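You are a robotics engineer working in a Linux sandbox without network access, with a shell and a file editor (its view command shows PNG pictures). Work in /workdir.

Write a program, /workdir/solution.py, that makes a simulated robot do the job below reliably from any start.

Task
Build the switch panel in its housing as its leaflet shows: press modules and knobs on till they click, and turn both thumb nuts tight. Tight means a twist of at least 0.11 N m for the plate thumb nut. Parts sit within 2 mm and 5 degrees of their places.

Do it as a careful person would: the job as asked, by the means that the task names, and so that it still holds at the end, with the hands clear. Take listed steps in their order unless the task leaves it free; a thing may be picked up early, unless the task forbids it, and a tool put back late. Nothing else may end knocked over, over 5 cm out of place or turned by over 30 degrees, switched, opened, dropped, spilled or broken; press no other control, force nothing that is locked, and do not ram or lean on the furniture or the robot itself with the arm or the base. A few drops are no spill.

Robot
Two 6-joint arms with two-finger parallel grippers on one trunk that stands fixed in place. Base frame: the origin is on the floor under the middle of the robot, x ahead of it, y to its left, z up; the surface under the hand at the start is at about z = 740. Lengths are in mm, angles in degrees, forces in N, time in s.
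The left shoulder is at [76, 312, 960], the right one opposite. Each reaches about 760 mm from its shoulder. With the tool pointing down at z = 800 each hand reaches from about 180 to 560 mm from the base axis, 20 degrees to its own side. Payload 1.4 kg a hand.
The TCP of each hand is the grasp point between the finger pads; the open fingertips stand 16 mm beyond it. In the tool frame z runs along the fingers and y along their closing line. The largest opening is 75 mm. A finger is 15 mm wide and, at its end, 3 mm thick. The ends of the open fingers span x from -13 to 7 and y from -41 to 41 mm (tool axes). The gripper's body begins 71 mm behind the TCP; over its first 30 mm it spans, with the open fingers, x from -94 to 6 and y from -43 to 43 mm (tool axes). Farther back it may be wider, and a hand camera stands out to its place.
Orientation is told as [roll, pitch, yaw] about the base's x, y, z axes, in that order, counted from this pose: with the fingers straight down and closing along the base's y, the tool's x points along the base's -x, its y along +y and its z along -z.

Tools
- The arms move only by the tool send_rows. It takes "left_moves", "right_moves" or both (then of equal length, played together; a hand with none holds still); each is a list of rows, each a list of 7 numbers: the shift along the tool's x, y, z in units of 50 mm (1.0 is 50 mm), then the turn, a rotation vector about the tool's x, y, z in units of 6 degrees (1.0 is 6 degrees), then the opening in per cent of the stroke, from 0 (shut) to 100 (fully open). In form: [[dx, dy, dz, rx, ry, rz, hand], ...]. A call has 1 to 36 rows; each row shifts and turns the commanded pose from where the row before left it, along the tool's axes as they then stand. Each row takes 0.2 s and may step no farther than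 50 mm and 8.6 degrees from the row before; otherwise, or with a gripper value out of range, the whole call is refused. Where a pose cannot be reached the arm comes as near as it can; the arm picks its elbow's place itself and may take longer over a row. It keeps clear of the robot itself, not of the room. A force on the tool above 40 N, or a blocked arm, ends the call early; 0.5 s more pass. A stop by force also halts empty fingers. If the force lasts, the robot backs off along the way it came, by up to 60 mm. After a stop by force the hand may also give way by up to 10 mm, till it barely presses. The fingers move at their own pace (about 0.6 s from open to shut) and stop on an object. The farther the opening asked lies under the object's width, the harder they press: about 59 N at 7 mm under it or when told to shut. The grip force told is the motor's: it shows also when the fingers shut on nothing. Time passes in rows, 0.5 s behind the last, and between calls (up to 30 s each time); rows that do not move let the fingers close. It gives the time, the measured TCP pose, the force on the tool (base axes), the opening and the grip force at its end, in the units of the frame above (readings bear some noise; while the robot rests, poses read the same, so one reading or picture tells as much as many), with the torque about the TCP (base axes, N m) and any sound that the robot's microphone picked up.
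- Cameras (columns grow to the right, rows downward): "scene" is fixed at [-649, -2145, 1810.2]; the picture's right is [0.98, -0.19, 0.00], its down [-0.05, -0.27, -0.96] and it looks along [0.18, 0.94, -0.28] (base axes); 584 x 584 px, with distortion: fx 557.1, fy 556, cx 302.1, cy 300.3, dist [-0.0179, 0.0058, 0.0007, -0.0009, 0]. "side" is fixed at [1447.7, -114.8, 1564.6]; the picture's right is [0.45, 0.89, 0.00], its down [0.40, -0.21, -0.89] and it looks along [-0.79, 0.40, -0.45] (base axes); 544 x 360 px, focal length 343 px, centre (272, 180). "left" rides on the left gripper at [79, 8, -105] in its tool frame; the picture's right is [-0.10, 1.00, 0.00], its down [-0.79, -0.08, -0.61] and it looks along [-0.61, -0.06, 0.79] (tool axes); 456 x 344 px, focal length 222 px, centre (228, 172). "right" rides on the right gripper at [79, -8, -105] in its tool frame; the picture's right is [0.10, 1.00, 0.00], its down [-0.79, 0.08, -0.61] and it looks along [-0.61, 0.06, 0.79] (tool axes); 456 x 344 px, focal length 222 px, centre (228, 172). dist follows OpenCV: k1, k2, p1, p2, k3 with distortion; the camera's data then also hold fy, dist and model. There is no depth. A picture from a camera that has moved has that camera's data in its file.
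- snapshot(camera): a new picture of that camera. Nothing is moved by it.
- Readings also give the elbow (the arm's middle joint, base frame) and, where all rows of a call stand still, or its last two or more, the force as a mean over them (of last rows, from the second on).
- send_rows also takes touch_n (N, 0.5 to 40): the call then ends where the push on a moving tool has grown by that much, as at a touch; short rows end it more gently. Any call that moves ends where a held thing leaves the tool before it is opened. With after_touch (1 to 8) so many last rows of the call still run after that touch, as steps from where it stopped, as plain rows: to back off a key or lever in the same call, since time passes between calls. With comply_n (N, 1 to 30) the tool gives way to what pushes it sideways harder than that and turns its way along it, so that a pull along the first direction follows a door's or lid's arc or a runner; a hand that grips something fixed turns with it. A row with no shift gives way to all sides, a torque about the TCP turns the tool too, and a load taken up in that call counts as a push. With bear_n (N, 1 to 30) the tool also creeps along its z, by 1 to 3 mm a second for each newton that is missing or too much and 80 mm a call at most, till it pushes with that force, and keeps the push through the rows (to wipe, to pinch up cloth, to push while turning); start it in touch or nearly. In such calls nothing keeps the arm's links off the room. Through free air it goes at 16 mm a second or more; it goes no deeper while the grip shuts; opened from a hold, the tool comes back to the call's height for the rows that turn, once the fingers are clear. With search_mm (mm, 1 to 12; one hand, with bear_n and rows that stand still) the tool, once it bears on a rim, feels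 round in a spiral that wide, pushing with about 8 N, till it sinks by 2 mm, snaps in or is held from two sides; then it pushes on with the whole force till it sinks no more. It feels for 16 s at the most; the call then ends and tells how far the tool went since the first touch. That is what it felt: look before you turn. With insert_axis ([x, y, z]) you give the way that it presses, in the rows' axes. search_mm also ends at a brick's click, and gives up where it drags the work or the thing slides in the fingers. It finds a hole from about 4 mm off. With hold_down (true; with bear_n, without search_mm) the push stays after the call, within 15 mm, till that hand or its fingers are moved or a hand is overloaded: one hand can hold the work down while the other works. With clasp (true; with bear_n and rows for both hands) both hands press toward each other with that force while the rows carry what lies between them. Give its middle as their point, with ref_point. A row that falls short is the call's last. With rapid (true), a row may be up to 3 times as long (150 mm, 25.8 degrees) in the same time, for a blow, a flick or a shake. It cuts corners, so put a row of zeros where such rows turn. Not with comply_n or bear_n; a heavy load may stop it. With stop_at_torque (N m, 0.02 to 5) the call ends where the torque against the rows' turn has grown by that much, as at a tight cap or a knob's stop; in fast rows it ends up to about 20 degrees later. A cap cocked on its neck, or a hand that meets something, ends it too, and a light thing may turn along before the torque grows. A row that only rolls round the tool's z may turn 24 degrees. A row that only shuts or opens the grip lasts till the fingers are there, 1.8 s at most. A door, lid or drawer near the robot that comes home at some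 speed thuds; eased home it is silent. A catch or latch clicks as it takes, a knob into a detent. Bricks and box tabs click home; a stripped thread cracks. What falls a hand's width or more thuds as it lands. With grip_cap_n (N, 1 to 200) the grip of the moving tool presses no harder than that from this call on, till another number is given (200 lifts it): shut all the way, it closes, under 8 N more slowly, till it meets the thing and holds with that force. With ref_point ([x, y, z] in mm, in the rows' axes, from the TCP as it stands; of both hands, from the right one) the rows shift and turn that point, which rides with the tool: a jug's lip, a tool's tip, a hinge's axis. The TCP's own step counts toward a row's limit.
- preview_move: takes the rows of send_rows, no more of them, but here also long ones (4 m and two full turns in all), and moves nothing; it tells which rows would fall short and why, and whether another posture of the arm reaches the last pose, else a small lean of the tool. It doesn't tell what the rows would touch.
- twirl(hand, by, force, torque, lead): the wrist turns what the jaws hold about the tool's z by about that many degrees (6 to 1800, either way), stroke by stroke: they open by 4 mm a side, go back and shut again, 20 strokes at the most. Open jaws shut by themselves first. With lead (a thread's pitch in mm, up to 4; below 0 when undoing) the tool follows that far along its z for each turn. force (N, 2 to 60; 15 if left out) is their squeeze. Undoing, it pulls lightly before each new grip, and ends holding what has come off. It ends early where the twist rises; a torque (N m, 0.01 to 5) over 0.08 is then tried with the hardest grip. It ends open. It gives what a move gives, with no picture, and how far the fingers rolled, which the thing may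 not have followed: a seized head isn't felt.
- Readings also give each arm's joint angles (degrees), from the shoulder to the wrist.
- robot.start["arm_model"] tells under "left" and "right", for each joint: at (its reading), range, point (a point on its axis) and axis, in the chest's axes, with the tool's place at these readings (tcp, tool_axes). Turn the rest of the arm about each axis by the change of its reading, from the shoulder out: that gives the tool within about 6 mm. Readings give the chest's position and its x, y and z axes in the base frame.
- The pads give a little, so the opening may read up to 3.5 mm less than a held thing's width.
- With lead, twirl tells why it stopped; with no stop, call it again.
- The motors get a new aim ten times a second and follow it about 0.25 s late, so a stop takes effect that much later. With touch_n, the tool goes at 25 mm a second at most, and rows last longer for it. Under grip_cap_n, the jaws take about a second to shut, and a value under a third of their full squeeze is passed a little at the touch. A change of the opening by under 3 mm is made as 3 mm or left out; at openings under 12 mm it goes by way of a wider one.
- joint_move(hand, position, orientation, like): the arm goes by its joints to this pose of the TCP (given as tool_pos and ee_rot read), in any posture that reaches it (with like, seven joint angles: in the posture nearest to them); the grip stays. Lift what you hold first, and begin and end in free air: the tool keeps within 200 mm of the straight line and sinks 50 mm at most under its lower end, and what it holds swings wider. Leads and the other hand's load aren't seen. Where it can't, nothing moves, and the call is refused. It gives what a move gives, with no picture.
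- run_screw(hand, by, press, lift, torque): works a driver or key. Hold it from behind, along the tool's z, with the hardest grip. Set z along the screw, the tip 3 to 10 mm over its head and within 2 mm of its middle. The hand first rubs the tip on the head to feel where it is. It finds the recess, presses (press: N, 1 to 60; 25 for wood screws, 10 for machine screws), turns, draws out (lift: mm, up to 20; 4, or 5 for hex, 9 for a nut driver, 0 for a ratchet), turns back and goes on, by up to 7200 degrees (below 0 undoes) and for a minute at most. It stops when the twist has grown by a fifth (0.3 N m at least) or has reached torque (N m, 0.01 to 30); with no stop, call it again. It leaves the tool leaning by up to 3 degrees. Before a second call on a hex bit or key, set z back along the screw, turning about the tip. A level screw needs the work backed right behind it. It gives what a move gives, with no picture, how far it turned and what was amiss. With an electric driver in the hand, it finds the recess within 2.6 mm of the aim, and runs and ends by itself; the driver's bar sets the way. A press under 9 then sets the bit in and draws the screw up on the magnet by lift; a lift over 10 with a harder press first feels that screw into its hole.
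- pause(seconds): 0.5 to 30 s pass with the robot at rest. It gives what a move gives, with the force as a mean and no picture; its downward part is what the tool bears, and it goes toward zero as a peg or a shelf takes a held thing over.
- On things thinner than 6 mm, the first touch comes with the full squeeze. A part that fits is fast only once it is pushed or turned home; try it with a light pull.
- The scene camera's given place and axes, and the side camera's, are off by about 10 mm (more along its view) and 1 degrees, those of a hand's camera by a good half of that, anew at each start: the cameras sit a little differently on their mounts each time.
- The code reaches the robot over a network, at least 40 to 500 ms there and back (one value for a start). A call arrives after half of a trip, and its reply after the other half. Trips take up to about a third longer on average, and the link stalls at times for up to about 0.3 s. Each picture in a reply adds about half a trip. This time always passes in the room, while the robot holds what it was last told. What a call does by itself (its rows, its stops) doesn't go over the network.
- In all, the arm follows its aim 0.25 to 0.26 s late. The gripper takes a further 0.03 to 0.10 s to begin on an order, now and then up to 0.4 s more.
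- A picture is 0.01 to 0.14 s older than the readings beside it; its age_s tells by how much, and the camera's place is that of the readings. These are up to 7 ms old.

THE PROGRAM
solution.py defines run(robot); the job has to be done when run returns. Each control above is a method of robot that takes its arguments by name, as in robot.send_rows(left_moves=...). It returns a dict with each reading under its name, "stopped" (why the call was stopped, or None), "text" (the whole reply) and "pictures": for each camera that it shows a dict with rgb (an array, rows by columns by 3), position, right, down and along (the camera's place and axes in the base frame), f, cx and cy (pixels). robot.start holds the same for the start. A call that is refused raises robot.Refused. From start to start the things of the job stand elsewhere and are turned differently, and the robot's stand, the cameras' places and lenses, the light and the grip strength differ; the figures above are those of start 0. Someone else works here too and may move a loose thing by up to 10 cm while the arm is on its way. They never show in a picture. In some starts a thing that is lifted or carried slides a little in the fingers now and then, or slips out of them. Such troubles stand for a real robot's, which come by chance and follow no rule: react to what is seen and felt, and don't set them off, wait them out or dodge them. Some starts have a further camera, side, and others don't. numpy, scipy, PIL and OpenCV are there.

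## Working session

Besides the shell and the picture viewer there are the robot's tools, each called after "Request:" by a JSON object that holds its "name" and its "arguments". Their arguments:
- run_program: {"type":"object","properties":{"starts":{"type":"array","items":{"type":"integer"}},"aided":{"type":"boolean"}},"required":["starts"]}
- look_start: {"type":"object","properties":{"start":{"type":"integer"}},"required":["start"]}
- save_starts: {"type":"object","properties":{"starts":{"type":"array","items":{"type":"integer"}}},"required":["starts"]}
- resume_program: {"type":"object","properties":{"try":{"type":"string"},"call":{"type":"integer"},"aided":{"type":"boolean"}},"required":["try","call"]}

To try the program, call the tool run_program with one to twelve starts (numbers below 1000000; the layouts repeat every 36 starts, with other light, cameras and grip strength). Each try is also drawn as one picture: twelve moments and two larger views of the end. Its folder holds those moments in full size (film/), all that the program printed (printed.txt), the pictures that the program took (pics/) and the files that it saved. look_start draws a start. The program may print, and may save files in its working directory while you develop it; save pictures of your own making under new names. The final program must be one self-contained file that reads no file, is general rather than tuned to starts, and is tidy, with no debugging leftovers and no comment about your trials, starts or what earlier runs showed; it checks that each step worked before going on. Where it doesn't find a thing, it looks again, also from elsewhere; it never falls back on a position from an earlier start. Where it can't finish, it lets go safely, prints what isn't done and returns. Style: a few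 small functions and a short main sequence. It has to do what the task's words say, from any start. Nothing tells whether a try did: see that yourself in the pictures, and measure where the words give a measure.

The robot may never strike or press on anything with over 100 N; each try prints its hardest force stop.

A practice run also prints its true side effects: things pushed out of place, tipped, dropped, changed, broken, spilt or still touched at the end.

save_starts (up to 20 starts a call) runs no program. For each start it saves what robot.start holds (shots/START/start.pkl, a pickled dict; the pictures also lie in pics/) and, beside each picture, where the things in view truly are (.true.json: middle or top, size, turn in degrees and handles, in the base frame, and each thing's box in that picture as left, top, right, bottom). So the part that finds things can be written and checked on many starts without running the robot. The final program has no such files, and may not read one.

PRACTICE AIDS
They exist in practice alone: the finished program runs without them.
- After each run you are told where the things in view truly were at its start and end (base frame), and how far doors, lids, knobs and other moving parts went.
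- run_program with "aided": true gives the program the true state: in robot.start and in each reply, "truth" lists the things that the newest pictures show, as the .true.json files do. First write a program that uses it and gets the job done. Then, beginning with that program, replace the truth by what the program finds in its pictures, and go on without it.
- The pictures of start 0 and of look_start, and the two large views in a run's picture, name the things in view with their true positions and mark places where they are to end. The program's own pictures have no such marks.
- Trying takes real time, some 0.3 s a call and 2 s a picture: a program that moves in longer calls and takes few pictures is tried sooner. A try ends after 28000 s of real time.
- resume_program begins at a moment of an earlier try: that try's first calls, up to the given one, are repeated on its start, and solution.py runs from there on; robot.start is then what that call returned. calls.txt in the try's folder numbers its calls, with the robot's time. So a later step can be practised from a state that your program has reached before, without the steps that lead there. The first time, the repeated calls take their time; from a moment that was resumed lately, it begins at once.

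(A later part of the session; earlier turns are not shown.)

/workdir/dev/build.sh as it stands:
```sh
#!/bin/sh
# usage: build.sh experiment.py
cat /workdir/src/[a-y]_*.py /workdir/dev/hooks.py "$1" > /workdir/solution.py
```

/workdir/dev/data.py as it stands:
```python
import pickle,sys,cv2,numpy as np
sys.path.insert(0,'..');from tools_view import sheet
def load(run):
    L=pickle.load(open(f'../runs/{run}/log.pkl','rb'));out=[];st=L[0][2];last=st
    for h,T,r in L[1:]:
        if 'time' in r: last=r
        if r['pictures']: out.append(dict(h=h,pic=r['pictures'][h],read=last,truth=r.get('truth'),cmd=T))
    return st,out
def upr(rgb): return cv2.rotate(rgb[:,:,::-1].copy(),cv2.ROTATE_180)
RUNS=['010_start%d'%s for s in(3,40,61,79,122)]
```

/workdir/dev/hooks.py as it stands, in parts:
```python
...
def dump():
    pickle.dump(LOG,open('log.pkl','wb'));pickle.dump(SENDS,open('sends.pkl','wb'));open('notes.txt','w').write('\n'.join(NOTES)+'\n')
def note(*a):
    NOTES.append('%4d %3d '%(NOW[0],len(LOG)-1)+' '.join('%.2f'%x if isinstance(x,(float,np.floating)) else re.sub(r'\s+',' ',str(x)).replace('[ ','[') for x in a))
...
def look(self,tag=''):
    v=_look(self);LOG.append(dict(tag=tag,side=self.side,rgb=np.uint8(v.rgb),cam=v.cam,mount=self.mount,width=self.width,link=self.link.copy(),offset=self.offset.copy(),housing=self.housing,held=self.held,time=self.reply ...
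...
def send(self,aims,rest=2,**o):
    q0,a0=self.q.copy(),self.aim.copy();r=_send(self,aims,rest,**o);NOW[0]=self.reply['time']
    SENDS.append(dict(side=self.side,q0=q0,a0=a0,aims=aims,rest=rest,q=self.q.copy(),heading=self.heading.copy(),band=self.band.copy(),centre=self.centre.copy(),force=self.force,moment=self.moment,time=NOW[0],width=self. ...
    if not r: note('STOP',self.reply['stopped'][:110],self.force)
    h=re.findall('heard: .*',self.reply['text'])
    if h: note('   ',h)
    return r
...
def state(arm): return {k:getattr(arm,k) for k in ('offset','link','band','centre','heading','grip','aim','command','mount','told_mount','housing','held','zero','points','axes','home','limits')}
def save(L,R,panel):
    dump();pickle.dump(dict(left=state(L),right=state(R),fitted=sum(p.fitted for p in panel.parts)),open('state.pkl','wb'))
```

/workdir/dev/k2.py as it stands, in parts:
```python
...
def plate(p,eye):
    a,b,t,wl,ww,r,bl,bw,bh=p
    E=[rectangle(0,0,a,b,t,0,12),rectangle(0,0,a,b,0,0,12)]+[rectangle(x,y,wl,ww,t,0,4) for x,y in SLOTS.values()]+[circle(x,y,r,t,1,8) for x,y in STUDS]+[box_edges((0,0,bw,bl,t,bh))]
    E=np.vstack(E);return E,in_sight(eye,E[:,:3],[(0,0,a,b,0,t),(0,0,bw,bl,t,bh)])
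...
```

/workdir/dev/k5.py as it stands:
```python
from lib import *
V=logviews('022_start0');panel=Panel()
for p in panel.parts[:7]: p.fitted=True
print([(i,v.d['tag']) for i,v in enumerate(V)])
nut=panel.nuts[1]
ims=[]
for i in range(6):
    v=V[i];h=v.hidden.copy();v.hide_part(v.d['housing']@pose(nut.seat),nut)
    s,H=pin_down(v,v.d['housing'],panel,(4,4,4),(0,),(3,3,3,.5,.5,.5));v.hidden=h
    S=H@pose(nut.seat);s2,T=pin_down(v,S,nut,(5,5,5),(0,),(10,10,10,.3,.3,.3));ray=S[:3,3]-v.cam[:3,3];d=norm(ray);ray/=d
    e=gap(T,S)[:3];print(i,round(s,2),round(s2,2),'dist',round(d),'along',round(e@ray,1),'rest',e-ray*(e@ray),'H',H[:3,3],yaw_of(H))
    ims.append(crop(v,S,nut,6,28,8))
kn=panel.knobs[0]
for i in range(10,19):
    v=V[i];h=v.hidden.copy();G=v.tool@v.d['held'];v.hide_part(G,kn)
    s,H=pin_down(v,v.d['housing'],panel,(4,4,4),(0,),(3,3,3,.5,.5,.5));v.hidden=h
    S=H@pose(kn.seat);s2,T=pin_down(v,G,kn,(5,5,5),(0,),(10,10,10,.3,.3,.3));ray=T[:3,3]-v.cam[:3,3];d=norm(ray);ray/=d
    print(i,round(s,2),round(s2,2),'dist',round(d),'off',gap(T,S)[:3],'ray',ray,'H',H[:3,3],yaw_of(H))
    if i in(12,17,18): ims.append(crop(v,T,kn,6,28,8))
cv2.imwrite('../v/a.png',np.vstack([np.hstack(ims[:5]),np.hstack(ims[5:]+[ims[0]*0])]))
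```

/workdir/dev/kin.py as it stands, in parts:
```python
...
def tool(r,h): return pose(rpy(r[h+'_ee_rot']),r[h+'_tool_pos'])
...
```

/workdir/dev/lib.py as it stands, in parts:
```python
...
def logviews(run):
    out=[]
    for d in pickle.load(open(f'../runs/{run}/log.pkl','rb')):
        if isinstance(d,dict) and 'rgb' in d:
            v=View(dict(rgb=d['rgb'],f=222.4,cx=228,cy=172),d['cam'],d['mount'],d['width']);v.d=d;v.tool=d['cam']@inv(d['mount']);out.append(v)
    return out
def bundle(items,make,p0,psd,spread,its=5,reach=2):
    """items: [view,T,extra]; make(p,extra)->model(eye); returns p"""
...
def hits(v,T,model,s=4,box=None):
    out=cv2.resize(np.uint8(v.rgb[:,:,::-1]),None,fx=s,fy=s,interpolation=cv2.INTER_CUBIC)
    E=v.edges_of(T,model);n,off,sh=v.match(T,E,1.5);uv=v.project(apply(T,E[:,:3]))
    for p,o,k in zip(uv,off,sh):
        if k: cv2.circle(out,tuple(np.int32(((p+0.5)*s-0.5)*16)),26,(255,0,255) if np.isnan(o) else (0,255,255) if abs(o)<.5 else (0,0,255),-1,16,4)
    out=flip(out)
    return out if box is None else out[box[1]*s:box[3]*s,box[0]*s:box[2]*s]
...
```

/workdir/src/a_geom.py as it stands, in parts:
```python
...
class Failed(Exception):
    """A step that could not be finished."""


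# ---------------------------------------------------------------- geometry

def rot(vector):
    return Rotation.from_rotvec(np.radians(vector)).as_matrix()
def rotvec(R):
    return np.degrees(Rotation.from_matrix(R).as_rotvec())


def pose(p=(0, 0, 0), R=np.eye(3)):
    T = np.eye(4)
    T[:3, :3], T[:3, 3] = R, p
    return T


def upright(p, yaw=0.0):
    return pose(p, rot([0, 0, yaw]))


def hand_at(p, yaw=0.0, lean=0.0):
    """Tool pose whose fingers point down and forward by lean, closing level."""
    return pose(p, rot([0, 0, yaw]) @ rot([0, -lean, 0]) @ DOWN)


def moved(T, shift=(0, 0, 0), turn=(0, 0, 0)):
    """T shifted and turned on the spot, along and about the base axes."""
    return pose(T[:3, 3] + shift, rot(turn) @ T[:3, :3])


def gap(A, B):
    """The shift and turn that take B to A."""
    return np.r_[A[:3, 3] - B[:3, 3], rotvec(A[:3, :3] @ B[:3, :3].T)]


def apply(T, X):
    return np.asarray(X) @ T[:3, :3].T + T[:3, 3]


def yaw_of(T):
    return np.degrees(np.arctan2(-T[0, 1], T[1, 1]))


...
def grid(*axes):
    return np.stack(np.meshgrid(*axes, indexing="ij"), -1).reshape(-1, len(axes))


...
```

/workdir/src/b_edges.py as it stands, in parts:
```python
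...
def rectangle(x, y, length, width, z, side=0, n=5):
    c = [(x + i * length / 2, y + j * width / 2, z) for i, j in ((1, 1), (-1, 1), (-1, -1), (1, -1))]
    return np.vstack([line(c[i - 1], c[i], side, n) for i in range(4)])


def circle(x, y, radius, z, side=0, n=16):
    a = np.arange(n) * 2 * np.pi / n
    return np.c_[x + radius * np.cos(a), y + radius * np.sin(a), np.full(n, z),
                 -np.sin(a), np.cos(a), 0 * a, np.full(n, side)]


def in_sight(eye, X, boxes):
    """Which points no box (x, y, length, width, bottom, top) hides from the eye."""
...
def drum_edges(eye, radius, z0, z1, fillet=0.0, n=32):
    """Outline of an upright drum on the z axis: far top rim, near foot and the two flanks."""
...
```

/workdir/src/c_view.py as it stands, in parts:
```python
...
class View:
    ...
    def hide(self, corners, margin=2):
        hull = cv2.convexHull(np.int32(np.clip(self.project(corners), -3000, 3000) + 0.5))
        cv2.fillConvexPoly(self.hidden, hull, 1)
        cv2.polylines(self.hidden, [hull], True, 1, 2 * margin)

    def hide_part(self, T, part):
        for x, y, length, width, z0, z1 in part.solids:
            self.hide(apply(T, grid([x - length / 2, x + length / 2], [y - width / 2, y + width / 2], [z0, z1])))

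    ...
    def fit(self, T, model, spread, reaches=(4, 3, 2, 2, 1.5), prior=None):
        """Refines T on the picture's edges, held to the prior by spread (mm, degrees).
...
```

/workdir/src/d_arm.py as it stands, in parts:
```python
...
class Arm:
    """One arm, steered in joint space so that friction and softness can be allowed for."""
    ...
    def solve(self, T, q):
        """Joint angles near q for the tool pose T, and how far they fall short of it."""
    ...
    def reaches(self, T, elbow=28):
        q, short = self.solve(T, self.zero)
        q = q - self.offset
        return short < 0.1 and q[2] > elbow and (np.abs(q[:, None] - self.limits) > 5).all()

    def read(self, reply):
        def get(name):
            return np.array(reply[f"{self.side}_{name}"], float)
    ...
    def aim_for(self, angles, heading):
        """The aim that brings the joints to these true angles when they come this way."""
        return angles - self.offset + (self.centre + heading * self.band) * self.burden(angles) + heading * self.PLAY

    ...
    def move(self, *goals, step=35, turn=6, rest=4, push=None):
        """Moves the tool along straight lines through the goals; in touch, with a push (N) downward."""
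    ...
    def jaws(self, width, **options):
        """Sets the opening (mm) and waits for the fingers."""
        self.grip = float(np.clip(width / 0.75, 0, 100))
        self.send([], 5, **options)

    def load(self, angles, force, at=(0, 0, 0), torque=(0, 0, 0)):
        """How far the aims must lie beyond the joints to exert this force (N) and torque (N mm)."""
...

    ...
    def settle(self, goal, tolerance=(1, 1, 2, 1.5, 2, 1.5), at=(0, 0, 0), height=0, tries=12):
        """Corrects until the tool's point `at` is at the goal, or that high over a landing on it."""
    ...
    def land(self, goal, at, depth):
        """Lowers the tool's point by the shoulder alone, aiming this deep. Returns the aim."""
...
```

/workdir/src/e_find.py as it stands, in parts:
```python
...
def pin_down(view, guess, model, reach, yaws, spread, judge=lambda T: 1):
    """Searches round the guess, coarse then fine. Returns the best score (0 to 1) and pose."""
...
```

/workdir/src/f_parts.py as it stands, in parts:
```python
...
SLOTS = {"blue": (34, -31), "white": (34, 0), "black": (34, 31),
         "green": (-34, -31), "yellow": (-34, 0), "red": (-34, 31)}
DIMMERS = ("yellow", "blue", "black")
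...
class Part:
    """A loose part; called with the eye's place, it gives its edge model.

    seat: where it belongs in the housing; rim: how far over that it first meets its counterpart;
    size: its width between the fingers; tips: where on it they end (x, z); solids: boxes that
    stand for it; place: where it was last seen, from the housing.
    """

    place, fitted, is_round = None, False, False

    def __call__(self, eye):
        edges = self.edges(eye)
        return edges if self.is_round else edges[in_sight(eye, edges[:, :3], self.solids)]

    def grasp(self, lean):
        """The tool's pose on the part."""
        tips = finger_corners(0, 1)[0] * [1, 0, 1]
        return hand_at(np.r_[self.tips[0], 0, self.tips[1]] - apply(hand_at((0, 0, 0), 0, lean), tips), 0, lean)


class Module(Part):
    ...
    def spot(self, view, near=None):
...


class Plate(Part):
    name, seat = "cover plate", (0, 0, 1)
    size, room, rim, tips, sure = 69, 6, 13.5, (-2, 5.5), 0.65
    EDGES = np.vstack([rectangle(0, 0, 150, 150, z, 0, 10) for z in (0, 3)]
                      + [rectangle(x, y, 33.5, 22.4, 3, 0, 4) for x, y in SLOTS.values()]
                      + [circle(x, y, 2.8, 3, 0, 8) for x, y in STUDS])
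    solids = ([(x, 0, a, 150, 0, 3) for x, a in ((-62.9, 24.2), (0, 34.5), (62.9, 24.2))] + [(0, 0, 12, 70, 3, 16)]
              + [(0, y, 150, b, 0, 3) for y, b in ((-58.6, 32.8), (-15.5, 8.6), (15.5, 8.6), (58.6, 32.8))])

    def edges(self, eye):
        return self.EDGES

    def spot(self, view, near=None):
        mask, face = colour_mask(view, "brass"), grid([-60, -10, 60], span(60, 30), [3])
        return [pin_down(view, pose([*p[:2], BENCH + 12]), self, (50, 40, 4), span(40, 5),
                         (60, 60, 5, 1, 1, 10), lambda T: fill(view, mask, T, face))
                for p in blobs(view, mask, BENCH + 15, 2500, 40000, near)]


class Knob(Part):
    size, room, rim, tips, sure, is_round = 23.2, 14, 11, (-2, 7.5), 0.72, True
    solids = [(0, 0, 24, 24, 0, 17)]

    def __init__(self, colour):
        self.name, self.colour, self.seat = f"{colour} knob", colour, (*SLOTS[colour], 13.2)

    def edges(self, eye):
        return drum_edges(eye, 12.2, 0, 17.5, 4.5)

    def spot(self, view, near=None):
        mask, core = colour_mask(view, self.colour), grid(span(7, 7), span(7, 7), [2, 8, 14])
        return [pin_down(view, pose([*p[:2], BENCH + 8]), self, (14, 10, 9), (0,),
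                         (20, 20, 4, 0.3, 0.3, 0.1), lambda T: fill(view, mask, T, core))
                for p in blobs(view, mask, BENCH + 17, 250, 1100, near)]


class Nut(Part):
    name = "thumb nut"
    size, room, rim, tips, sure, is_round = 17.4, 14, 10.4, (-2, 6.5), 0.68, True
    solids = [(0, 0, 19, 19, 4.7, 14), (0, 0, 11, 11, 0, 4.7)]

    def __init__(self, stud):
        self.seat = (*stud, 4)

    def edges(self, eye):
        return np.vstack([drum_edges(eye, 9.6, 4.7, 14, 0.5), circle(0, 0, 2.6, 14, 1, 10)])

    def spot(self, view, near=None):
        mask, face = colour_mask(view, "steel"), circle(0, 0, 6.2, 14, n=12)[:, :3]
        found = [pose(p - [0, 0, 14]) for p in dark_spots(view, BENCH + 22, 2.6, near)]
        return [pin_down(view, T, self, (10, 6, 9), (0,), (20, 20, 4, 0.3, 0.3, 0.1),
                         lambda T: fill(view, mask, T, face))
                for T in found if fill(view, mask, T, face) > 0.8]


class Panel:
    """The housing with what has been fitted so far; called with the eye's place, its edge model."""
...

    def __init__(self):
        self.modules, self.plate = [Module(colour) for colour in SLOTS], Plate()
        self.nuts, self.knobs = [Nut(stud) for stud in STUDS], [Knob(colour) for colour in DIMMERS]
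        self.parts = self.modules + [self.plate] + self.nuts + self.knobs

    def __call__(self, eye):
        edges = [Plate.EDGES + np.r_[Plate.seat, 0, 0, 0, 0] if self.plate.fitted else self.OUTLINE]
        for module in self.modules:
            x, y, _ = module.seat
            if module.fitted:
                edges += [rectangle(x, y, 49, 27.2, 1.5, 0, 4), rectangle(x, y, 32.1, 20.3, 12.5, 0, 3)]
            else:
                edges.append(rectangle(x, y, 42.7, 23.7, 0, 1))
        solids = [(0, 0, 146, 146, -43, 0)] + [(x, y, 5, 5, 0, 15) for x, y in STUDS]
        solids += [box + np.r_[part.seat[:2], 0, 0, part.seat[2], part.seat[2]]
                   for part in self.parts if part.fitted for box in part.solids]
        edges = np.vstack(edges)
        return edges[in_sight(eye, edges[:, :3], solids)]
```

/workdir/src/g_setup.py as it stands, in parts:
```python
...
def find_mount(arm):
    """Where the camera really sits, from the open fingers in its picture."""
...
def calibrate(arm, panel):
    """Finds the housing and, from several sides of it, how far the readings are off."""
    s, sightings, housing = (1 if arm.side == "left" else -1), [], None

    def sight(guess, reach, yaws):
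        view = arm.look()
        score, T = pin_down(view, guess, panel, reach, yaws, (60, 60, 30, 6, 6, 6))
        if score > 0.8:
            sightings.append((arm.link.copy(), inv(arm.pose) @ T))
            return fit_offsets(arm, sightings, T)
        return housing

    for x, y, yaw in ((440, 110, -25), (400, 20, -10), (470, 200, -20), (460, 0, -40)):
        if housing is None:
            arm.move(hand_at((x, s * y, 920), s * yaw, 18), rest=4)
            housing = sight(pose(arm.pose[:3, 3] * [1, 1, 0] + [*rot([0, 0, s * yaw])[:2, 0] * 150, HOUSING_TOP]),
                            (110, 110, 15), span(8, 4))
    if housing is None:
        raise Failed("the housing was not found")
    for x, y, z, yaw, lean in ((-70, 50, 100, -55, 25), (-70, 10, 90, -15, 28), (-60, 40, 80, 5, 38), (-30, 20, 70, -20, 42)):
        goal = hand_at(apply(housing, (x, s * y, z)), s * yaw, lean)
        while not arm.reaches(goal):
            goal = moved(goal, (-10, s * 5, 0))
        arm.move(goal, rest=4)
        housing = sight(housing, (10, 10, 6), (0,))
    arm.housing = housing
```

View /workdir/v/a.png

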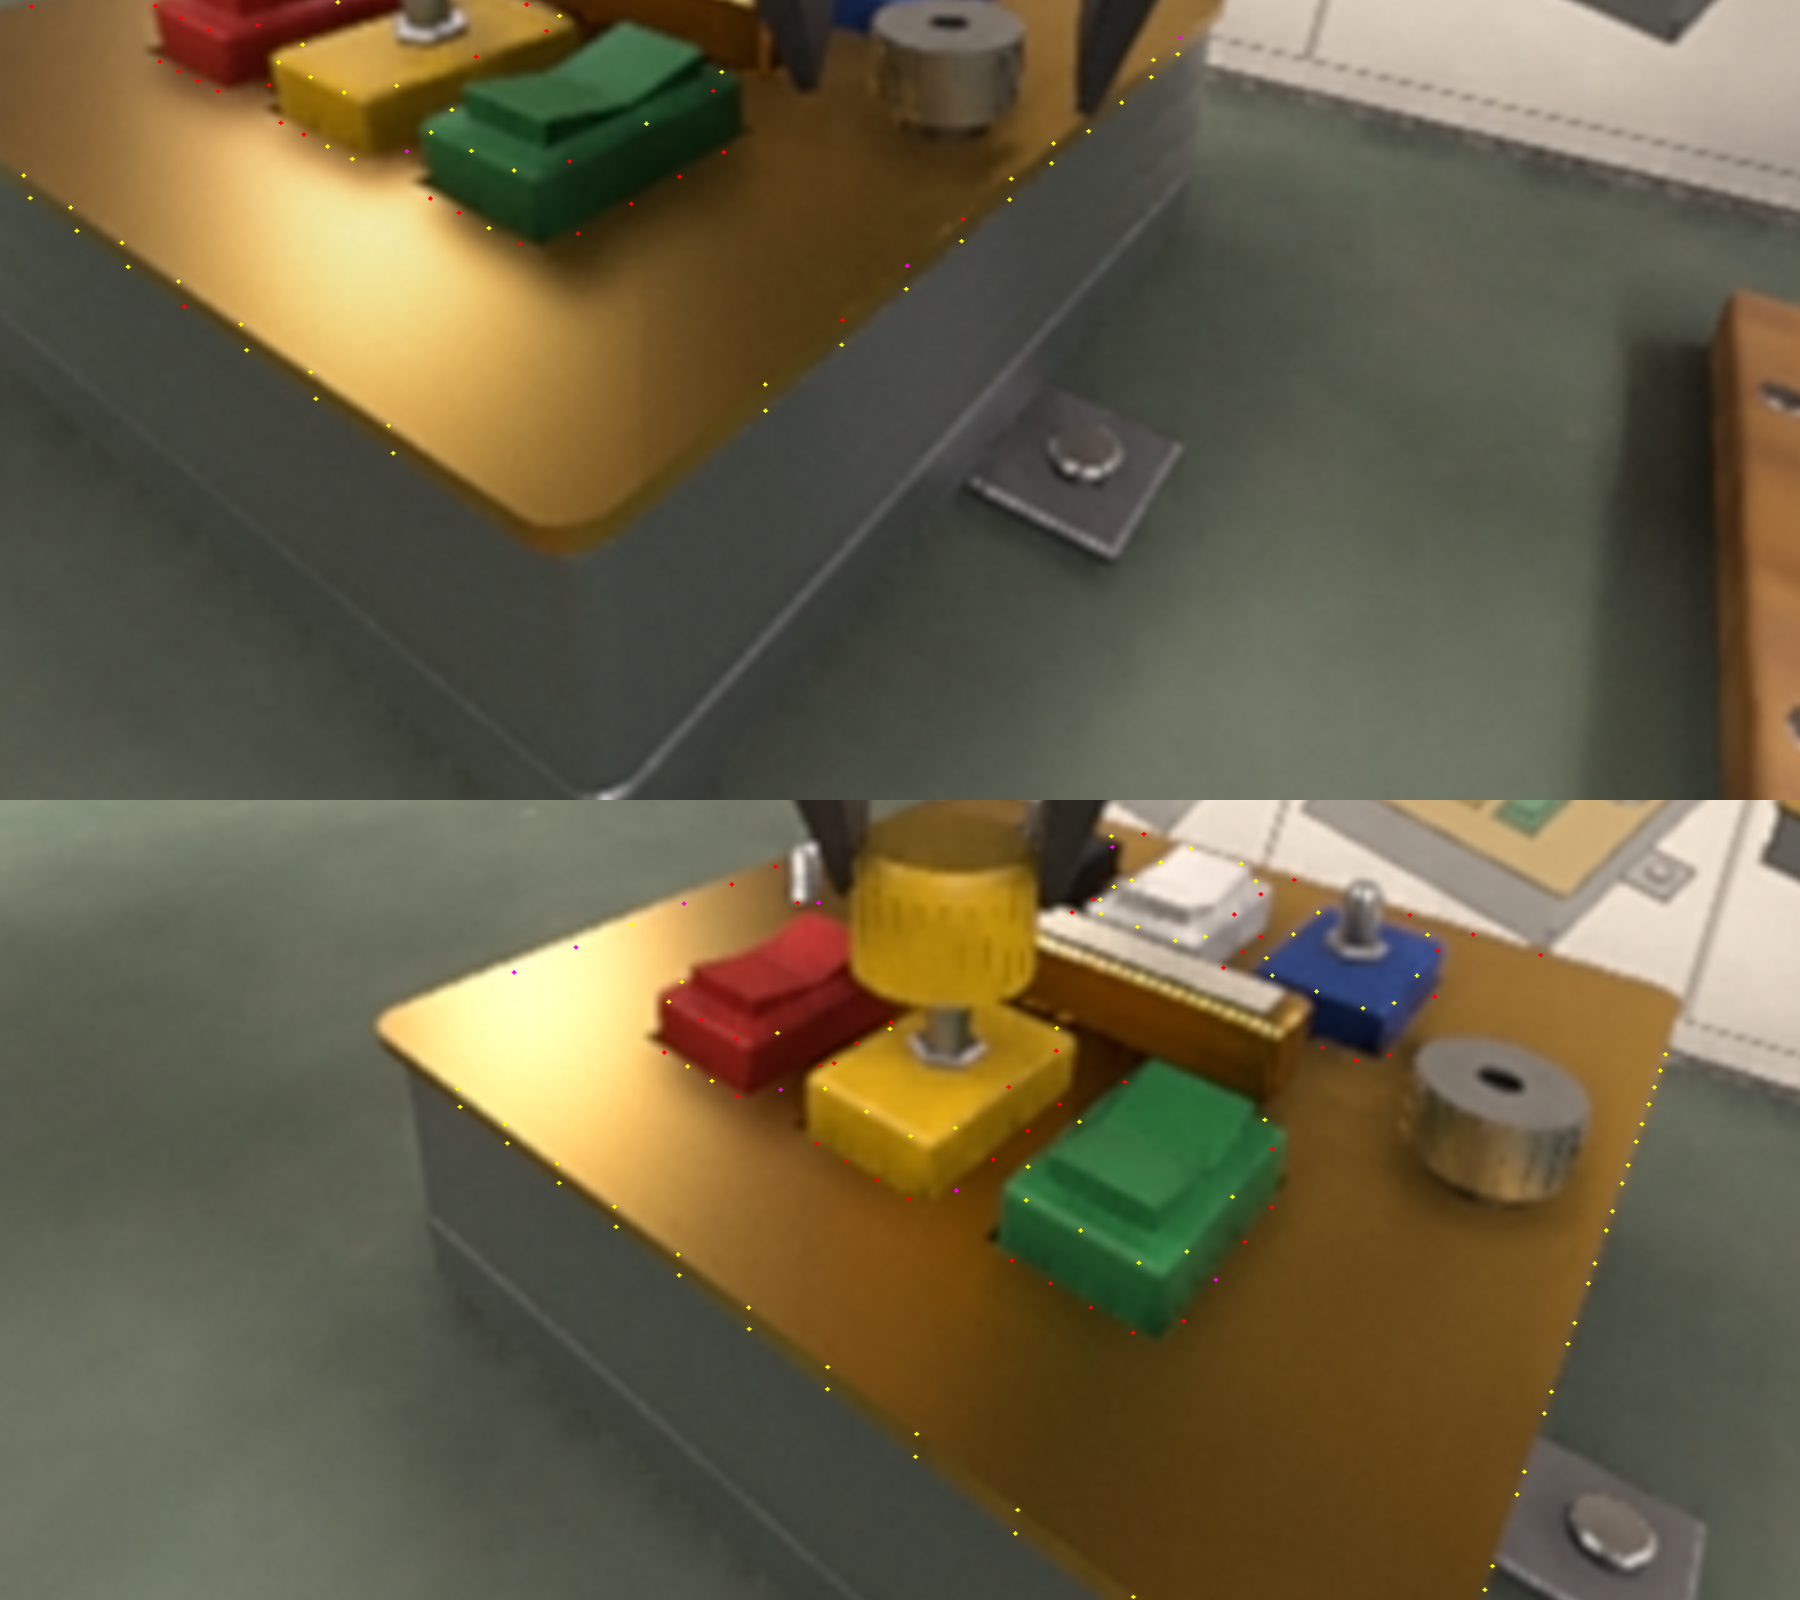

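```bash
cd /workdir/dev && cat > k7.py <<'E'
from lib import *
names='ox oy pl pw pz0 pz1 fl fw hl hw hz sr pr gl gw gz nr nz0 nz1 hr'.split()
p0=np.array([0,0,150,150,1,4,32,21,32,20.3,12.3,2.5,3,12,70,17,9.8,8.7,18,2.6])
def make(p,k,eye):
    ox,oy,pl,pw,pz0,pz1,fl,fw,hl,hw,hz,sr,pr,gl,gw,gz,nr,nz0,nz1,hr=p;E=[rectangle(ox,oy,pl,pw,z,0,16) for z in (pz0,pz1)];B=[(ox,oy,pl,pw,pz0,pz1),(0,0,146,146,-43,0),(ox,oy,gl,gw,pz1,gz)]
    E+=[rectangle(ox,oy,gl,gw,z,0,5) for z in (pz1,gz)]
    for i,(c,(x,y)) in enumerate(SLOTS.items()):
        E+=[rectangle(x,y,fl,fw,pz1,0,6),rectangle(x,y,hl,hw,hz,0,6)];B+=[(x,y,min(fl,hl),min(fw,hw),0,hz)]
        if c in DIMMERS: E.append(drum_edges(eye-[x,y,0],pr,15,23,.3,8)[-16::2]+[x,y,0,0,0,0,0]);B.append((x,y,4,4,0,24))
        else: B.append((x,y,24,14,0,16.5))
    for s in (1,-1):
        if s<0 and k:
            E+=[drum_edges(eye-[0,s*60,0],nr,nz0,nz1,.5)+[0,s*60,0,0,0,0,0],circle(0,s*60,hr,nz1,1,10)];B.append((0,-60,13,13,4,nz1))
        else: E.append(drum_edges(eye-[0,s*60,0],sr,5,13.5,.3,8)[-16::2]+[0,s*60,0,0,0,0,0])
    E=np.vstack(E);return E,in_sight(eye,E[:,:3],B)
def mod(p,k):
    def m(eye): E,vis=make(p,k,eye);return E[vis]
    return m
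items=[]
for run in ('019_start0','020_start0','022_start0'):
    for v in logviews(run):
        d=v.d;H=d['housing'];k=run[:3]=='022'
        if norm((v.tool[:2,3]-H[:2,3]))>110: continue
        if d['held'] is not None: v.hide_part(v.tool@d['held'],Knob('blue'))
        if d['tag']=='seated': continue
        s,H=pin_down(v,H,mod(p0,k),(6,6,4),(0,),(5,5,5,1,1,1))
        if s>.5: items.append([v,H,k])
print(len(items))
p=bundle(items,make,p0,np.ones(len(p0)),(5,5,5,1,1,1),6)
print(dict(zip(names,p.round(2).tolist())));print(np.array([v.fit(T,mod(p,k),(5,5,5,1,1,1),(2,1.5))[1] for v,T,k in items]))
print(np.array([np.r_[T[:3,3],rotvec(T[:3,:3])] for v,T,k in items[-15:]]))
v,T,k=items[-7];a=hits(v,T,mod(p,k),5,(40,150,400,330));v,T,k=items[-13];cv2.imwrite('../v/a.png',np.vstack([a,hits(v,T,mod(p,k),5,(40,150,400,330))]))
E
python k7.py
```

```text
29
res 0.1793428650540134 0.2689602011400312 
p [  0.11   0.59 150.97 150.63   1.69   4.52  34.16  21.67  32.14  20.63  11.8    2.11   2.9   12.7   69.76  16.38   9.71   8.78  18.71   2.66] 
sd [0.06 0.05 0.11 0.1  0.37 0.37 0.07 0.06 0.04 0.03 0.37 0.03 0.02 0.09 0.1  0.37 0.02 0.37 0.37 0.03]
{'ox': 0.11, 'oy': 0.59, 'pl': 150.97, 'pw': 150.63, 'pz0': 1.69, 'pz1': 4.52, 'fl': 34.16, 'fw': 21.67, 'hl': 32.14, 'hw': 20.63, 'hz': 11.8, 'sr': 2.11, 'pr': 2.9, 'gl': 12.7, 'gw': 69.76, 'gz': 16.38, 'nr': 9.71, 'nz0': 8.78, 'nz1': 18.71, 'hr': 2.66}
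[0.85 0.86 0.82 0.83 0.85 0.81 0.83 0.83 0.83 0.84 0.83 0.83 0.84 0.82 0.84 0.84 0.87 0.87 0.8  0.83 0.9  0.9  0.91 0.9  0.9  0.89 0.9  0.91 0.9 ]
[[579.07  18.76 784.05   0.05  -0.17  -1.11]
 [579.53  19.52 784.59   0.22  -0.2   -0.95]
 [579.48  19.77 783.66   0.13  -0.11  -0.85]
 [578.76  19.2  783.16   0.11  -0.02  -0.81]
 [579.95  19.55 784.52   0.17  -0.35  -0.97]
 [579.57  19.94 784.06   0.08  -0.17  -0.86]
 [579.08  19.47 783.53   0.19   0.02  -0.98]
 [579.24  21.07 784.69   0.32  -0.13  -0.92]
 [579.26  19.76 783.12   0.12   0.02  -0.92]
 [579.05  19.45 783.34   0.1    0.02  -1.01]
 [579.33  19.38 782.99  -0.01   0.02  -0.99]
 [579.35  19.34 783.86   0.05  -0.04  -0.99]
 [579.2   19.45 783.28   0.04  -0.04  -1.06]
 [578.64  20.3  783.65   0.2    0.04  -0.91]
 [578.49  20.45 783.6    0.16   0.03  -0.74]]
```

```bash
cd /workdir && cp -r src dev/src_v2 && python - <<'E'
import re
p='src/f_parts.py';s=open(p).read()
s=s.replace('''    seat: where it belongs in the housing; rim: how far over that it first meets its counterpart;
    size: its width between the fingers; tips: where on it they end (x, z); solids: boxes that
    stand for it; place: where it was last seen, from the housing.
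    """

    place, fitted, is_round = None, False, False
''','''    seat: where it belongs in the housing; rim: how far over that it first meets its counterpart;
    drop: how far it sinks from there at least once it has entered; size: its width between the
    fingers; room: how much wider they open; tips: where on it they end (x, z); sure: the score
    that a sighting needs; solids: boxes that stand for it; place: where it was last seen, from
    the housing.
    """

    place, fitted, is_round, drop = None, False, False, 6
''')
s=s.replace('name, seat = "cover plate", (0, 0, 1)','name, seat = "cover plate", (0, 0, 2.3)')
s=s.replace('(*SLOTS[colour], 13.2)','(*SLOTS[colour], 14.3)')
s=s.replace('return drum_edges(eye, 12.2, 0, 17.5, 4.5)','return drum_edges(eye, 12.35, 0, 17.7, 4.5)')
s=s.replace('''    size, room, rim, tips, sure, is_round = 23.2, 14, 11, (-2, 7.5), 0.72, True''','''    size, room, rim, tips, sure, is_round, drop = 23.2, 14, 11, (-2, 7.5), 0.72, True, 4''')
s=s.replace('''    size, room, rim, tips, sure, is_round = 17.4, 14, 10.4, (-2, 6.5), 0.68, True''','''    size, room, rim, tips, sure, is_round, drop = 17.4, 14, 10.5, (-2, 6.5), 0.68, True, 3.6''')
s=s.replace('self.seat = (*stud, 4)','self.seat = (*stud, 5.2)')
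s=s.replace('drum_edges(eye, 9.6, 4.7, 14, 0.5), circle(0, 0, 2.6, 14, 1, 10)','drum_edges(eye, 9.7, 4.3, 14.2, 0.5), circle(0, 0, 2.65, 14.2, 1, 10)')
s=s.replace('''
    def __init__(self):
        self.modules''','''    COVERED = np.vstack([rectangle(0, 0, 150.9, 150.7, z, 0, 14) for z in (2.3, 5.2)]
                        + [rectangle(0, 0, 12.7, 69.8, z, 0, 4) for z in (5.2, 17.1)])

    def __init__(self):
        self.modules''')
s=s.replace('''        edges = [Plate.EDGES + np.r_[Plate.seat, 0, 0, 0, 0] if self.plate.fitted else self.OUTLINE]
''','''        edges, foot = ([self.COVERED], (34.1, 21.7, 5.2)) if self.plate.fitted else ([self.OUTLINE], (49, 27.2, 1.5))
''')
s=s.replace('[rectangle(x, y, 49, 27.2, 1.5, 0, 4), rectangle(x, y, 32.1, 20.3, 12.5, 0, 3)]','[rectangle(x, y, *foot, 0, 4), rectangle(x, y, 32.1, 20.5, 12.5, 0, 4)]')
open(p,'w').write(s)
E
cd dev && python k5.py
```

```text
[(0, 'nut'), (1, 'nut'), (2, 'nut'), (3, 'nut'), (4, 'nut'), (5, 'nut'), (6, ''), (7, ''), (8, ''), (9, ''), (10, ''), (11, ''), (12, 'peck'), (13, 'peck'), (14, 'peck'), (15, 'peck'), (16, 'peck'), (17, 'peck'), (18, 'peck')]
0 0.88 0.98 dist 147 along -1.1 rest [-0.08 -0.34 -0.04] H [579.36  19.08 783.18] -0.9981282814190142
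1 0.83 0.89 dist 150 along -1.2 rest [ 0.26 -0.54 -0.09] H [579.86  20.53 783.63] -0.8289641804763016
2 0.89 0.86 dist 177 along -0.6 rest [ 0.22 -0.3   0.05] H [579.8   20.54 782.65] -0.7741950601354504
3 0.82 0.86 dist 145 along 0.9 rest [-0.54  0.55  0.4 ] H [578.65  17.94 782.74] -0.6665628298079944
4 0.81 0.91 dist 148 along -1.6 rest [ 0.31 -0.62 -0.11] H [580.41  20.65 783.58] -0.8769734757657067
5 0.85 0.95 dist 210 along 0.4 rest [ 0.19 -0.04  0.16] H [579.7   20.38 783.14] -0.7726483432414547
10 0.92 0.94 dist 149 off [-3.82  1.21 17.28] ray [ 0.7   0.53 -0.48] H [579.68  20.04 782.4 ] -0.9561007309669328
11 0.91 0.82 dist 150 off [ 1.91 -0.61 10.95] ray [ 0.71  0.53 -0.47] H [579.85  21.71 783.55] -0.8619257655441289
12 0.91 0.79 dist 150 off [ 2.75  3.13 11.08] ray [ 0.71  0.52 -0.48] H [579.97  20.36 781.97] -0.8856890878573334
13 0.88 0.85 dist 150 off [ 7.64  6.32 10.86] ray [ 0.7   0.52 -0.49] H [579.55  20.02 782.25] -0.9722965949823784
14 0.91 0.91 dist 150 off [ 6.39  5.7  10.93] ray [ 0.71  0.52 -0.47] H [579.93  19.96 781.91] -0.933626268973204
15 0.91 0.91 dist 150 off [ 4.82  4.64 10.95] ray [ 0.71  0.52 -0.48] H [580.02  19.92 782.72] -0.950746512590876
16 0.89 0.82 dist 150 off [ 3.34  3.74 10.65] ray [ 0.71  0.52 -0.47] H [579.8   20.06 782.13] -0.9737989655099167
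17 0.91 0.62 dist 139 off [-7.3  -6.57  5.92] ray [ 0.7   0.51 -0.49] H [579.25  20.91 782.51] -0.79713931377099
18 0.91 0.82 dist 149 off [-0.45 -0.26  5.08] ray [ 0.71  0.52 -0.47] H [579.25  21.09 782.38] -0.6574289714449392
```

```bash
cd /workdir && cat > src/h_handle.py <<'E'
# ---------------------------------------------------------------- picking

SURVEY = {"left": ((330, 230, 960, 0, 5), (430, 260, 960, 0, 28), (420, 120, 930, -25, 15),
                   (400, 330, 940, -25, 15), (330, 110, 940, 20, 10), (480, 150, 930, 15, 30)),
          "right": ((380, -120, 880, 0, 0), (420, -100, 930, 25, 15), (360, -30, 900, -15, 5),
                    (470, -170, 890, 0, 25), (350, -200, 900, 20, 5))}


def rise(arm, z=860):
    if arm.pose[2, 3] < z - 5:
        arm.move(moved(arm.pose, (0, 0, z - arm.pose[2, 3])), step=20, rest=2, push=0)


def park(arm):
    goal = hand_at((300, 330 if arm.side == "left" else -330, 950))
    if norm(gap(goal, arm.pose)) > 30:
        rise(arm, 880)
        arm.grip = 100.0
        arm.move(goal)


def sole(arms, arm):
    """Gets the other arm out of this one's way."""
    for other in arms:
        if other is not arm:
            park(other)
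    return arm


def sightings(arm, panel, parts, near=None):
    """Takes a picture; for each part, by how much it scored over `sure`, and its place."""
    view = arm.look()
    view.hide(apply(arm.housing, grid([-73, 73], [-73, 73], [-43, 2])))
    for part in panel.parts:
        if part.fitted:
            view.hide_part(arm.housing @ pose(part.seat), part)
    found = []
    for part in parts:
        wish = apply(arm.housing, part.seat) if near is None else near
        score, T = max(part.spot(view, near), default=(0, np.eye(4)),
                       key=lambda f: min(f[0], part.sure + 0.12) - norm(f[1][:3, 3] - wish) / 1000)
        found.append((score - part.sure, inv(arm.housing) @ upright(T[:3, 3], (yaw_of(T) + 90) % 180 - 90)))
    return found


def survey(arm, panel, parts):
    """Looks from one place after another until all the parts have been seen well."""
    arm.grip = 100.0
    for x, y, z, yaw, lean in SURVEY[arm.side]:
        parts = [part for part in parts if part.score < 0.12]
        if parts:
            arm.move(hand_at((x, y, z), yaw, lean))
            for part, (score, place) in zip(parts, sightings(arm, panel, parts)):
                if score > part.score:
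                    part.score, part.place = score, place
                    note("survey", part.name, score, place[:3, 3], yaw_of(place))


def search(arms, panel, part):
    """Looks for a part that is not where it was, first on the side where it was."""
    side = "left" if part.place is not None and part.place[1, 3] > -30 else "right"
    part.score, part.place = 0, None
    for arm in sorted(arms, key=lambda a: a.side != side):
        if part.score < 0.12:
            survey(sole(arms, arm), panel, [part])
    if part.place is None:
        raise Failed(f"the {part.name} was not found")


def facing(arm, part, place):
    """The part's pose in the base frame; a round one is turned to face the shoulder."""
    T = arm.housing @ place
    x, y = T[:2, 3] - arm.points[0, :2]
    return T @ upright((0, 0, 0), np.degrees(np.arctan2(y, x)) - yaw_of(T)) if part.is_round else T


def seat_of(arm, part):
    return facing(arm, part, pose(part.seat))


def choose_lean(arm, part):
    """The steepest hand that reaches both the part and its seat."""
    seat = seat_of(arm, part)
    places = (facing(arm, part, part.place), seat, moved(seat, (0, 0, part.rim + 10)))
    for elbow, leans in ((32, (32, 36, 40, 44, 47)), (24, (47,)), (20, (50, 53, 56))):
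        for lean in leans:
            if all(arm.reaches(T @ part.grasp(lean), elbow) for T in places):
                return lean
    return 57


def choose_arm(arms, part):
    return min(arms, key=lambda a: (choose_lean(a, part), norm(seat_of(a, part)[:3, 3] - a.points[0])))


def approach(arm, panel, part):
    """Brings the open fingers round the part, looking on the way. False if it is not where it was."""
    arm.grip = 100.0
    for height in (65, 30, 0):
        grasp, T = part.grasp(choose_lean(arm, part)), facing(arm, part, part.place)
        goal = moved(T @ grasp, T[:3, 0] * -0.4 * height + [0, 0, height])
        if height:
            arm.move(goal)
        else:
            arm.grip = min(100.0, (part.size + part.room) / 0.75)
            arm.move(moved(goal, (0, 0, 30)), moved(goal, (0, 0, 20)), step=10)
            n = arm.settle(goal, (2, part.room / 6, 3, 2, 2, 2), height=16)
            arm.land(goal, (0, 0, 0), -1)
            note("down", n, gap(arm.pose, goal), "lean", choose_lean(arm, part))
            arm.settle(goal, (1.5, 1, 2, 1.5, 2, 1.5))
        part.score, place = sightings(arm, panel, [part], T[:3, 3])[0]
        note("spot", height, part.score, gap(place, part.place))
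        if part.score <= 0:
            return False
        jump, part.place = norm(gap(place, part.place)[:3]), place
        if jump > 8 + height / 2:
            return False
    note("settle", arm.settle(facing(arm, part, part.place) @ grasp, (1, 0.7, 1.2, 1.5, 2, 1)))
    return True


def holds(arm, part):
    return abs(arm.width - part.size) < 2.5


def pick(arms, panel, part):
    """Takes the part from wherever it lies now and lifts it. Returns the arm that holds it."""
    for _ in range(6):
        if part.score <= 0:
            search(arms, panel, part)
        arm = sole(arms, choose_arm(arms, part))
        if approach(arm, panel, part):
            arm.held = inv(arm.pose) @ facing(arm, part, part.place)
            arm.jaws(0, grip_cap_n=200)
            note("shut", arm.side, arm.width)
            if holds(arm, part):
                rise(arm, 875)
                return arm
            arm.jaws(part.size + part.room)
            arm.held = None
        rise(arm)
    raise Failed(f"the {part.name} could not be picked up")


def let_go(arm, part):
    arm.jaws(part.size + 8)
    arm.held = None
    back = arm.pose[:3, 0] * [1, 1, 0]
    arm.move(moved(arm.pose, 5 * back + [0, 0, 25]), moved(arm.pose, 20 * back + [0, 0, 60]), step=10, push=0)


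def put_back(arm, part):
    """Sets the held part down where it was taken from."""
    goal = facing(arm, part, part.place) @ inv(arm.held)
    rise(arm, 875)
    arm.move(moved(goal, (0, 0, 875 - goal[2, 3])), moved(goal, (0, 0, 20)), step=25)
    arm.settle(goal, height=12)
    arm.land(goal, (0, 0, 0), 2)
    let_go(arm, part)


E
cat > src/i_fit.py <<'E'
# ---------------------------------------------------------------- fitting

def find_panel(arm, view, panel):
    """Updates where the housing is, as this arm's readings have it here."""
    prior = upright(arm.housing[:3, 3], yaw_of(arm.housing))
    share, T = pin_down(view, prior, panel, (3, 3, 3), (0,), (3, 3, 3, 0.5, 0.5, 0.5))
    if share > 0.5:
        arm.housing = T
    return share, gap(T, prior)


def measure(arm, panel, part):
    """Looks at the held part and the panel together, and updates where both are."""
    if not holds(arm, part):
        raise Slipped
    view, guess = arm.look(), arm.pose @ arm.held
    score, T = pin_down(view, guess, part, (3, 3, 3), (0,), (1, 1, 1, 0.3, 0.3, 0.3))
    arm.held = inv(arm.pose) @ T
    view.hide_part(T, part)
    note("measure", score, gap(T, guess), *find_panel(arm, view, panel), "off", off_seat(arm, part))


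def off_seat(arm, part):
    """How far the held part is off its seat, along the seat's axes."""
    seat = seat_of(arm, part)
    return (gap(arm.pose @ arm.held, seat).reshape(2, 3) @ seat[:3, :3]).ravel()


def over_seat(arm, part, x, y, z):
    """The tool pose that has the held part this far off its seat."""
    return seat_of(arm, part) @ pose((x, y, z)) @ inv(arm.held)


def feel_in(arm, part, x, y):
    """Bears lightly on the rim; a flat part is also stirred, harder each turn, until it drops in."""
    at, push, turns = arm.held[:3, 3], 3, 0 if part.is_round else 6
    aim, q = arm.land(over_seat(arm, part, x, y, part.rim), at, 2), arm.angles
    note("  landed", off_seat(arm, part) - [0, 0, part.rim, 0, 0, 0])
    arm.send([aim + arm.load(q, (0, 0, -push), at)], 2)
    for turn in range(turns + 1):
        off = off_seat(arm, part)
        note("  feel", turn, off - [0, 0, part.rim, 0, 0, 0])
        if off[2] < part.rim - part.drop:
            return True
        if norm(off[:2]) > 5 or turn == turns:
            return False
        a = (turn + np.arange(1, 9) / 8) * 2 * np.pi
        radius = 0.8 + 0.55 * a / (2 * np.pi)
        arm.send([aim + arm.load(q, f, at) for f in np.c_[radius * np.cos(a), radius * np.sin(a), 0 * a - push]], 0)


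def enter(arm, panel, part):
    """Starts the held part into or onto its counterpart, trying round the place seen."""
    arm.move(over_seat(arm, part, 0, 0, part.rim + 50), over_seat(arm, part, 0, 0, part.rim + 16), step=25)
    measure(arm, panel, part)
    spots = np.array([(0, 0), (1, 0), (-1, 0), (0, 0.7), (0, -0.7), (2, 0), (-2, 0), (0, 0)])
    for x, y in 2 * spots if part.is_round else spots + (0.5, 0):
        at = arm.held[:3, 3]
        arm.move(over_seat(arm, part, x, y, part.rim + 8), push=0)
        n = arm.settle(over_seat(arm, part, x, y, part.rim), (1, 1, 2.5, 1, 1.5, 1), at, 6)
        measure(arm, panel, part)
        m = arm.settle(over_seat(arm, part, x, y, part.rim), (0.5, 0.4, 2.5, 1, 1.5, 0.7), at, 4.5)
        note("settled", n, m, off_seat(arm, part))
        if feel_in(arm, part, x, y):
            return True
    return False


def relax(arm):
    """Takes the load off the arm without moving the tool."""
    for _ in range(2):
        arm.send([arm.aim_for(arm.angles, np.zeros(6))], 2)


def press(arm, part, pushes):
    """Slides the part home and presses with one push after another, until it clicks."""
    arm.heard.clear()
    x, y = off_seat(arm, part)[:2] + [0.6, 0]
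    goal = over_seat(arm, part, x, y, 0)
    arm.move(goal, step=4, push=3)
    q = arm.solve(goal, arm.angles)[0]
    for push in pushes:
        note("  press", push, off_seat(arm, part), arm.force, arm.heard)
        if arm.heard & CLICKS:
            break
        arm.send([arm.aim_for(q, arm.heading) + arm.load(q, (0, 0, -push), arm.held[:3, 3])], 3)
    arm.send([arm.aim_for(q, np.zeros(6))], 3)
    relax(arm)
    note("pressed", off_seat(arm, part), arm.heard)


def click_home(arm, panel, part):
    press(arm, part, (8, 13, 18, 23, 28, 32))
    return bool(arm.heard & CLICKS)


def lay_down(arm, panel, part):
    press(arm, part, (5, 8))
    return off_seat(arm, part)[2] < 3


def stroke(arm, hold, angles, grip):
    """Turns the nut through these angles. Returns the twist read after each two of them."""
    arm.jaws(0, grip_cap_n=grip)
    twists = []
    for pair in np.reshape(angles, (-1, 2)):
        arm.move(*map(hold, pair), push=1, turn=5.1, rest=2)
        twists.append(arm.moment[2])
    note("  stroke", grip, arm.width, np.array(twists) * 10, gap(arm.pose, hold(angles[-1])), arm.force)
    arm.move(arm.pose, push=0, rest=1)
    return np.array(twists)


def screw_down(arm, panel, nut):
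    """Runs the nut down stroke by stroke, until the twist has risen well over that of idle turning."""
    lean, seat = choose_lean(arm, nut), seat_of(arm, nut)
    seat = seat @ pose(np.r_[off_seat(arm, nut)[:2] / 2, 0])
    note("seat", off_seat(arm, nut))

    def hold(angle):
        return seat @ upright((0, 0, 1), angle) @ nut.grasp(lean)
    swing = next((s for s in (40, 30, 20) if arm.reaches(hold(s), 20) and arm.reaches(hold(-s), 20)), 10)
    angles, record, firm = np.arange(swing - 10, -swing - 1, -10), [], 0
    arm.move(*[seat @ upright((0, 0, 5), -a) @ arm.pose @ inv(arm.pose) @ inv(arm.held) for a in range(0, swing + 1, 10)], push=2, turn=5.1)
    relax(arm)
    for _ in range(3200 // (2 * swing)):
        arm.jaws(nut.size + 15)
        arm.move(*map(hold, -angles))
        arm.settle(hold(swing), (2, 2, 2.5, 3, 3, 4))
        record.append(stroke(arm, hold, angles, 30 + 8 * firm))
        rise_in_twist = record[-1] - np.median(record[:10], 0)
        firm = firm + 1 if len(record) > 6 and rise_in_twist.max() > 0.12 else 0
        if firm > 1 and np.sort(rise_in_twist)[-2:].min() > 0.2:
            return True
    return False


def fit(arms, panel, part):
    """Fits one part; after a mishap it starts over."""
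    secure = {Plate: lay_down, Nut: screw_down}.get(type(part), click_home)
    for _ in range(4):
        note("=====", part.name)
        arm = pick(arms, panel, part)
        try:
            if enter(arm, panel, part):
                part.fitted = secure(arm, panel, part)
                let_go(arm, part)
                if part.fitted:
                    return
                break
            put_back(arm, part)
        except Slipped:
            note("SLIPPED")
            let_go(arm, part)
            part.score = 0
    raise Failed(f"the {part.name} is not in its place")


E
python - <<'E'
p='/workdir/src/i_fit.py';s=open(p).read()
s=s.replace("seat @ upright((0, 0, 5), -a) @ arm.pose @ inv(arm.pose) @ inv(arm.held)","seat @ upright((0, 0, 5), -a) @ inv(arm.held)")
s=s.replace('''fitting

def find_panel''','''fitting

CLICKS = {"snap", "click"}


def find_panel''')
open(p,'w').write(s)
p='/workdir/src/a_geom.py';s=open(p).read()
s=s.replace('''finished."""
''','''finished."""


class Slipped(Exception):
    """The held part has left the fingers."""
''')
open(p,'w').write(s)
p='/workdir/src/f_parts.py';s=open(p).read()
s=s.replace("place, fitted, is_round, drop = None, False, False, 6","place, score, fitted, is_round, drop = None, 0, False, False, 6")
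open(p,'w').write(s)
p='/workdir/src/g_setup.py';s=open(p).read()
s=s.replace('''    s, sightings, housing = (1 if arm.side == "left" else -1), [], None
''','''    s, sightings, housing = (1 if arm.side == "left" else -1), [], None
    note("mount", find_mount(arm))
''')
s=s.replace('''    arm.housing = housing
''','''    arm.housing = housing
    note("calibrated", arm.side, len(sightings), arm.offset, housing[:3, 3], yaw_of(housing))
''')
open(p,'w').write(s)
E
cat > dev/m1.py <<'E'
def run(robot):
    arms, panel = [Arm(robot, "left"), Arm(robot, "right")], Panel()
    try:
        for arm in reversed(arms):
            calibrate(sole(arms, arm), panel)
            survey(arm, panel, panel.parts)
        for part in panel.parts:
            fit(arms, panel, part)
            checkpoint(arms, panel)
            if part is panel.plate or part.is_round: [a for a in arms if a.pose[0,3]>400][0].look('after')
    except Failed as problem:
        print("Not done:", problem)
    finally:
        save(*arms, panel)
    for arm in arms:
        park(arm)
    print(NOW[0])
E
cat >> dev/hooks.py <<'E'

def checkpoint(arms,panel):
    n=sum(p.fitted for p in panel.parts)
    pickle.dump(dict(left=state(arms[0]),right=state(arms[1]),fitted=n,time=NOW[0],places=[(p.place,p.score) for p in panel.parts]),open('state%d.pkl'%n,'wb'))
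E
sh dev/build.sh dev/m1.py && python -c "import solution" && sed -n 1,5p runs/022_start0/calls.txt
```

```text
1 2.6 s send_rows
2 2.8 s snapshot
3 5.9 s send_rows
4 6.1 s snapshot
5 12.9 s send_rows
```

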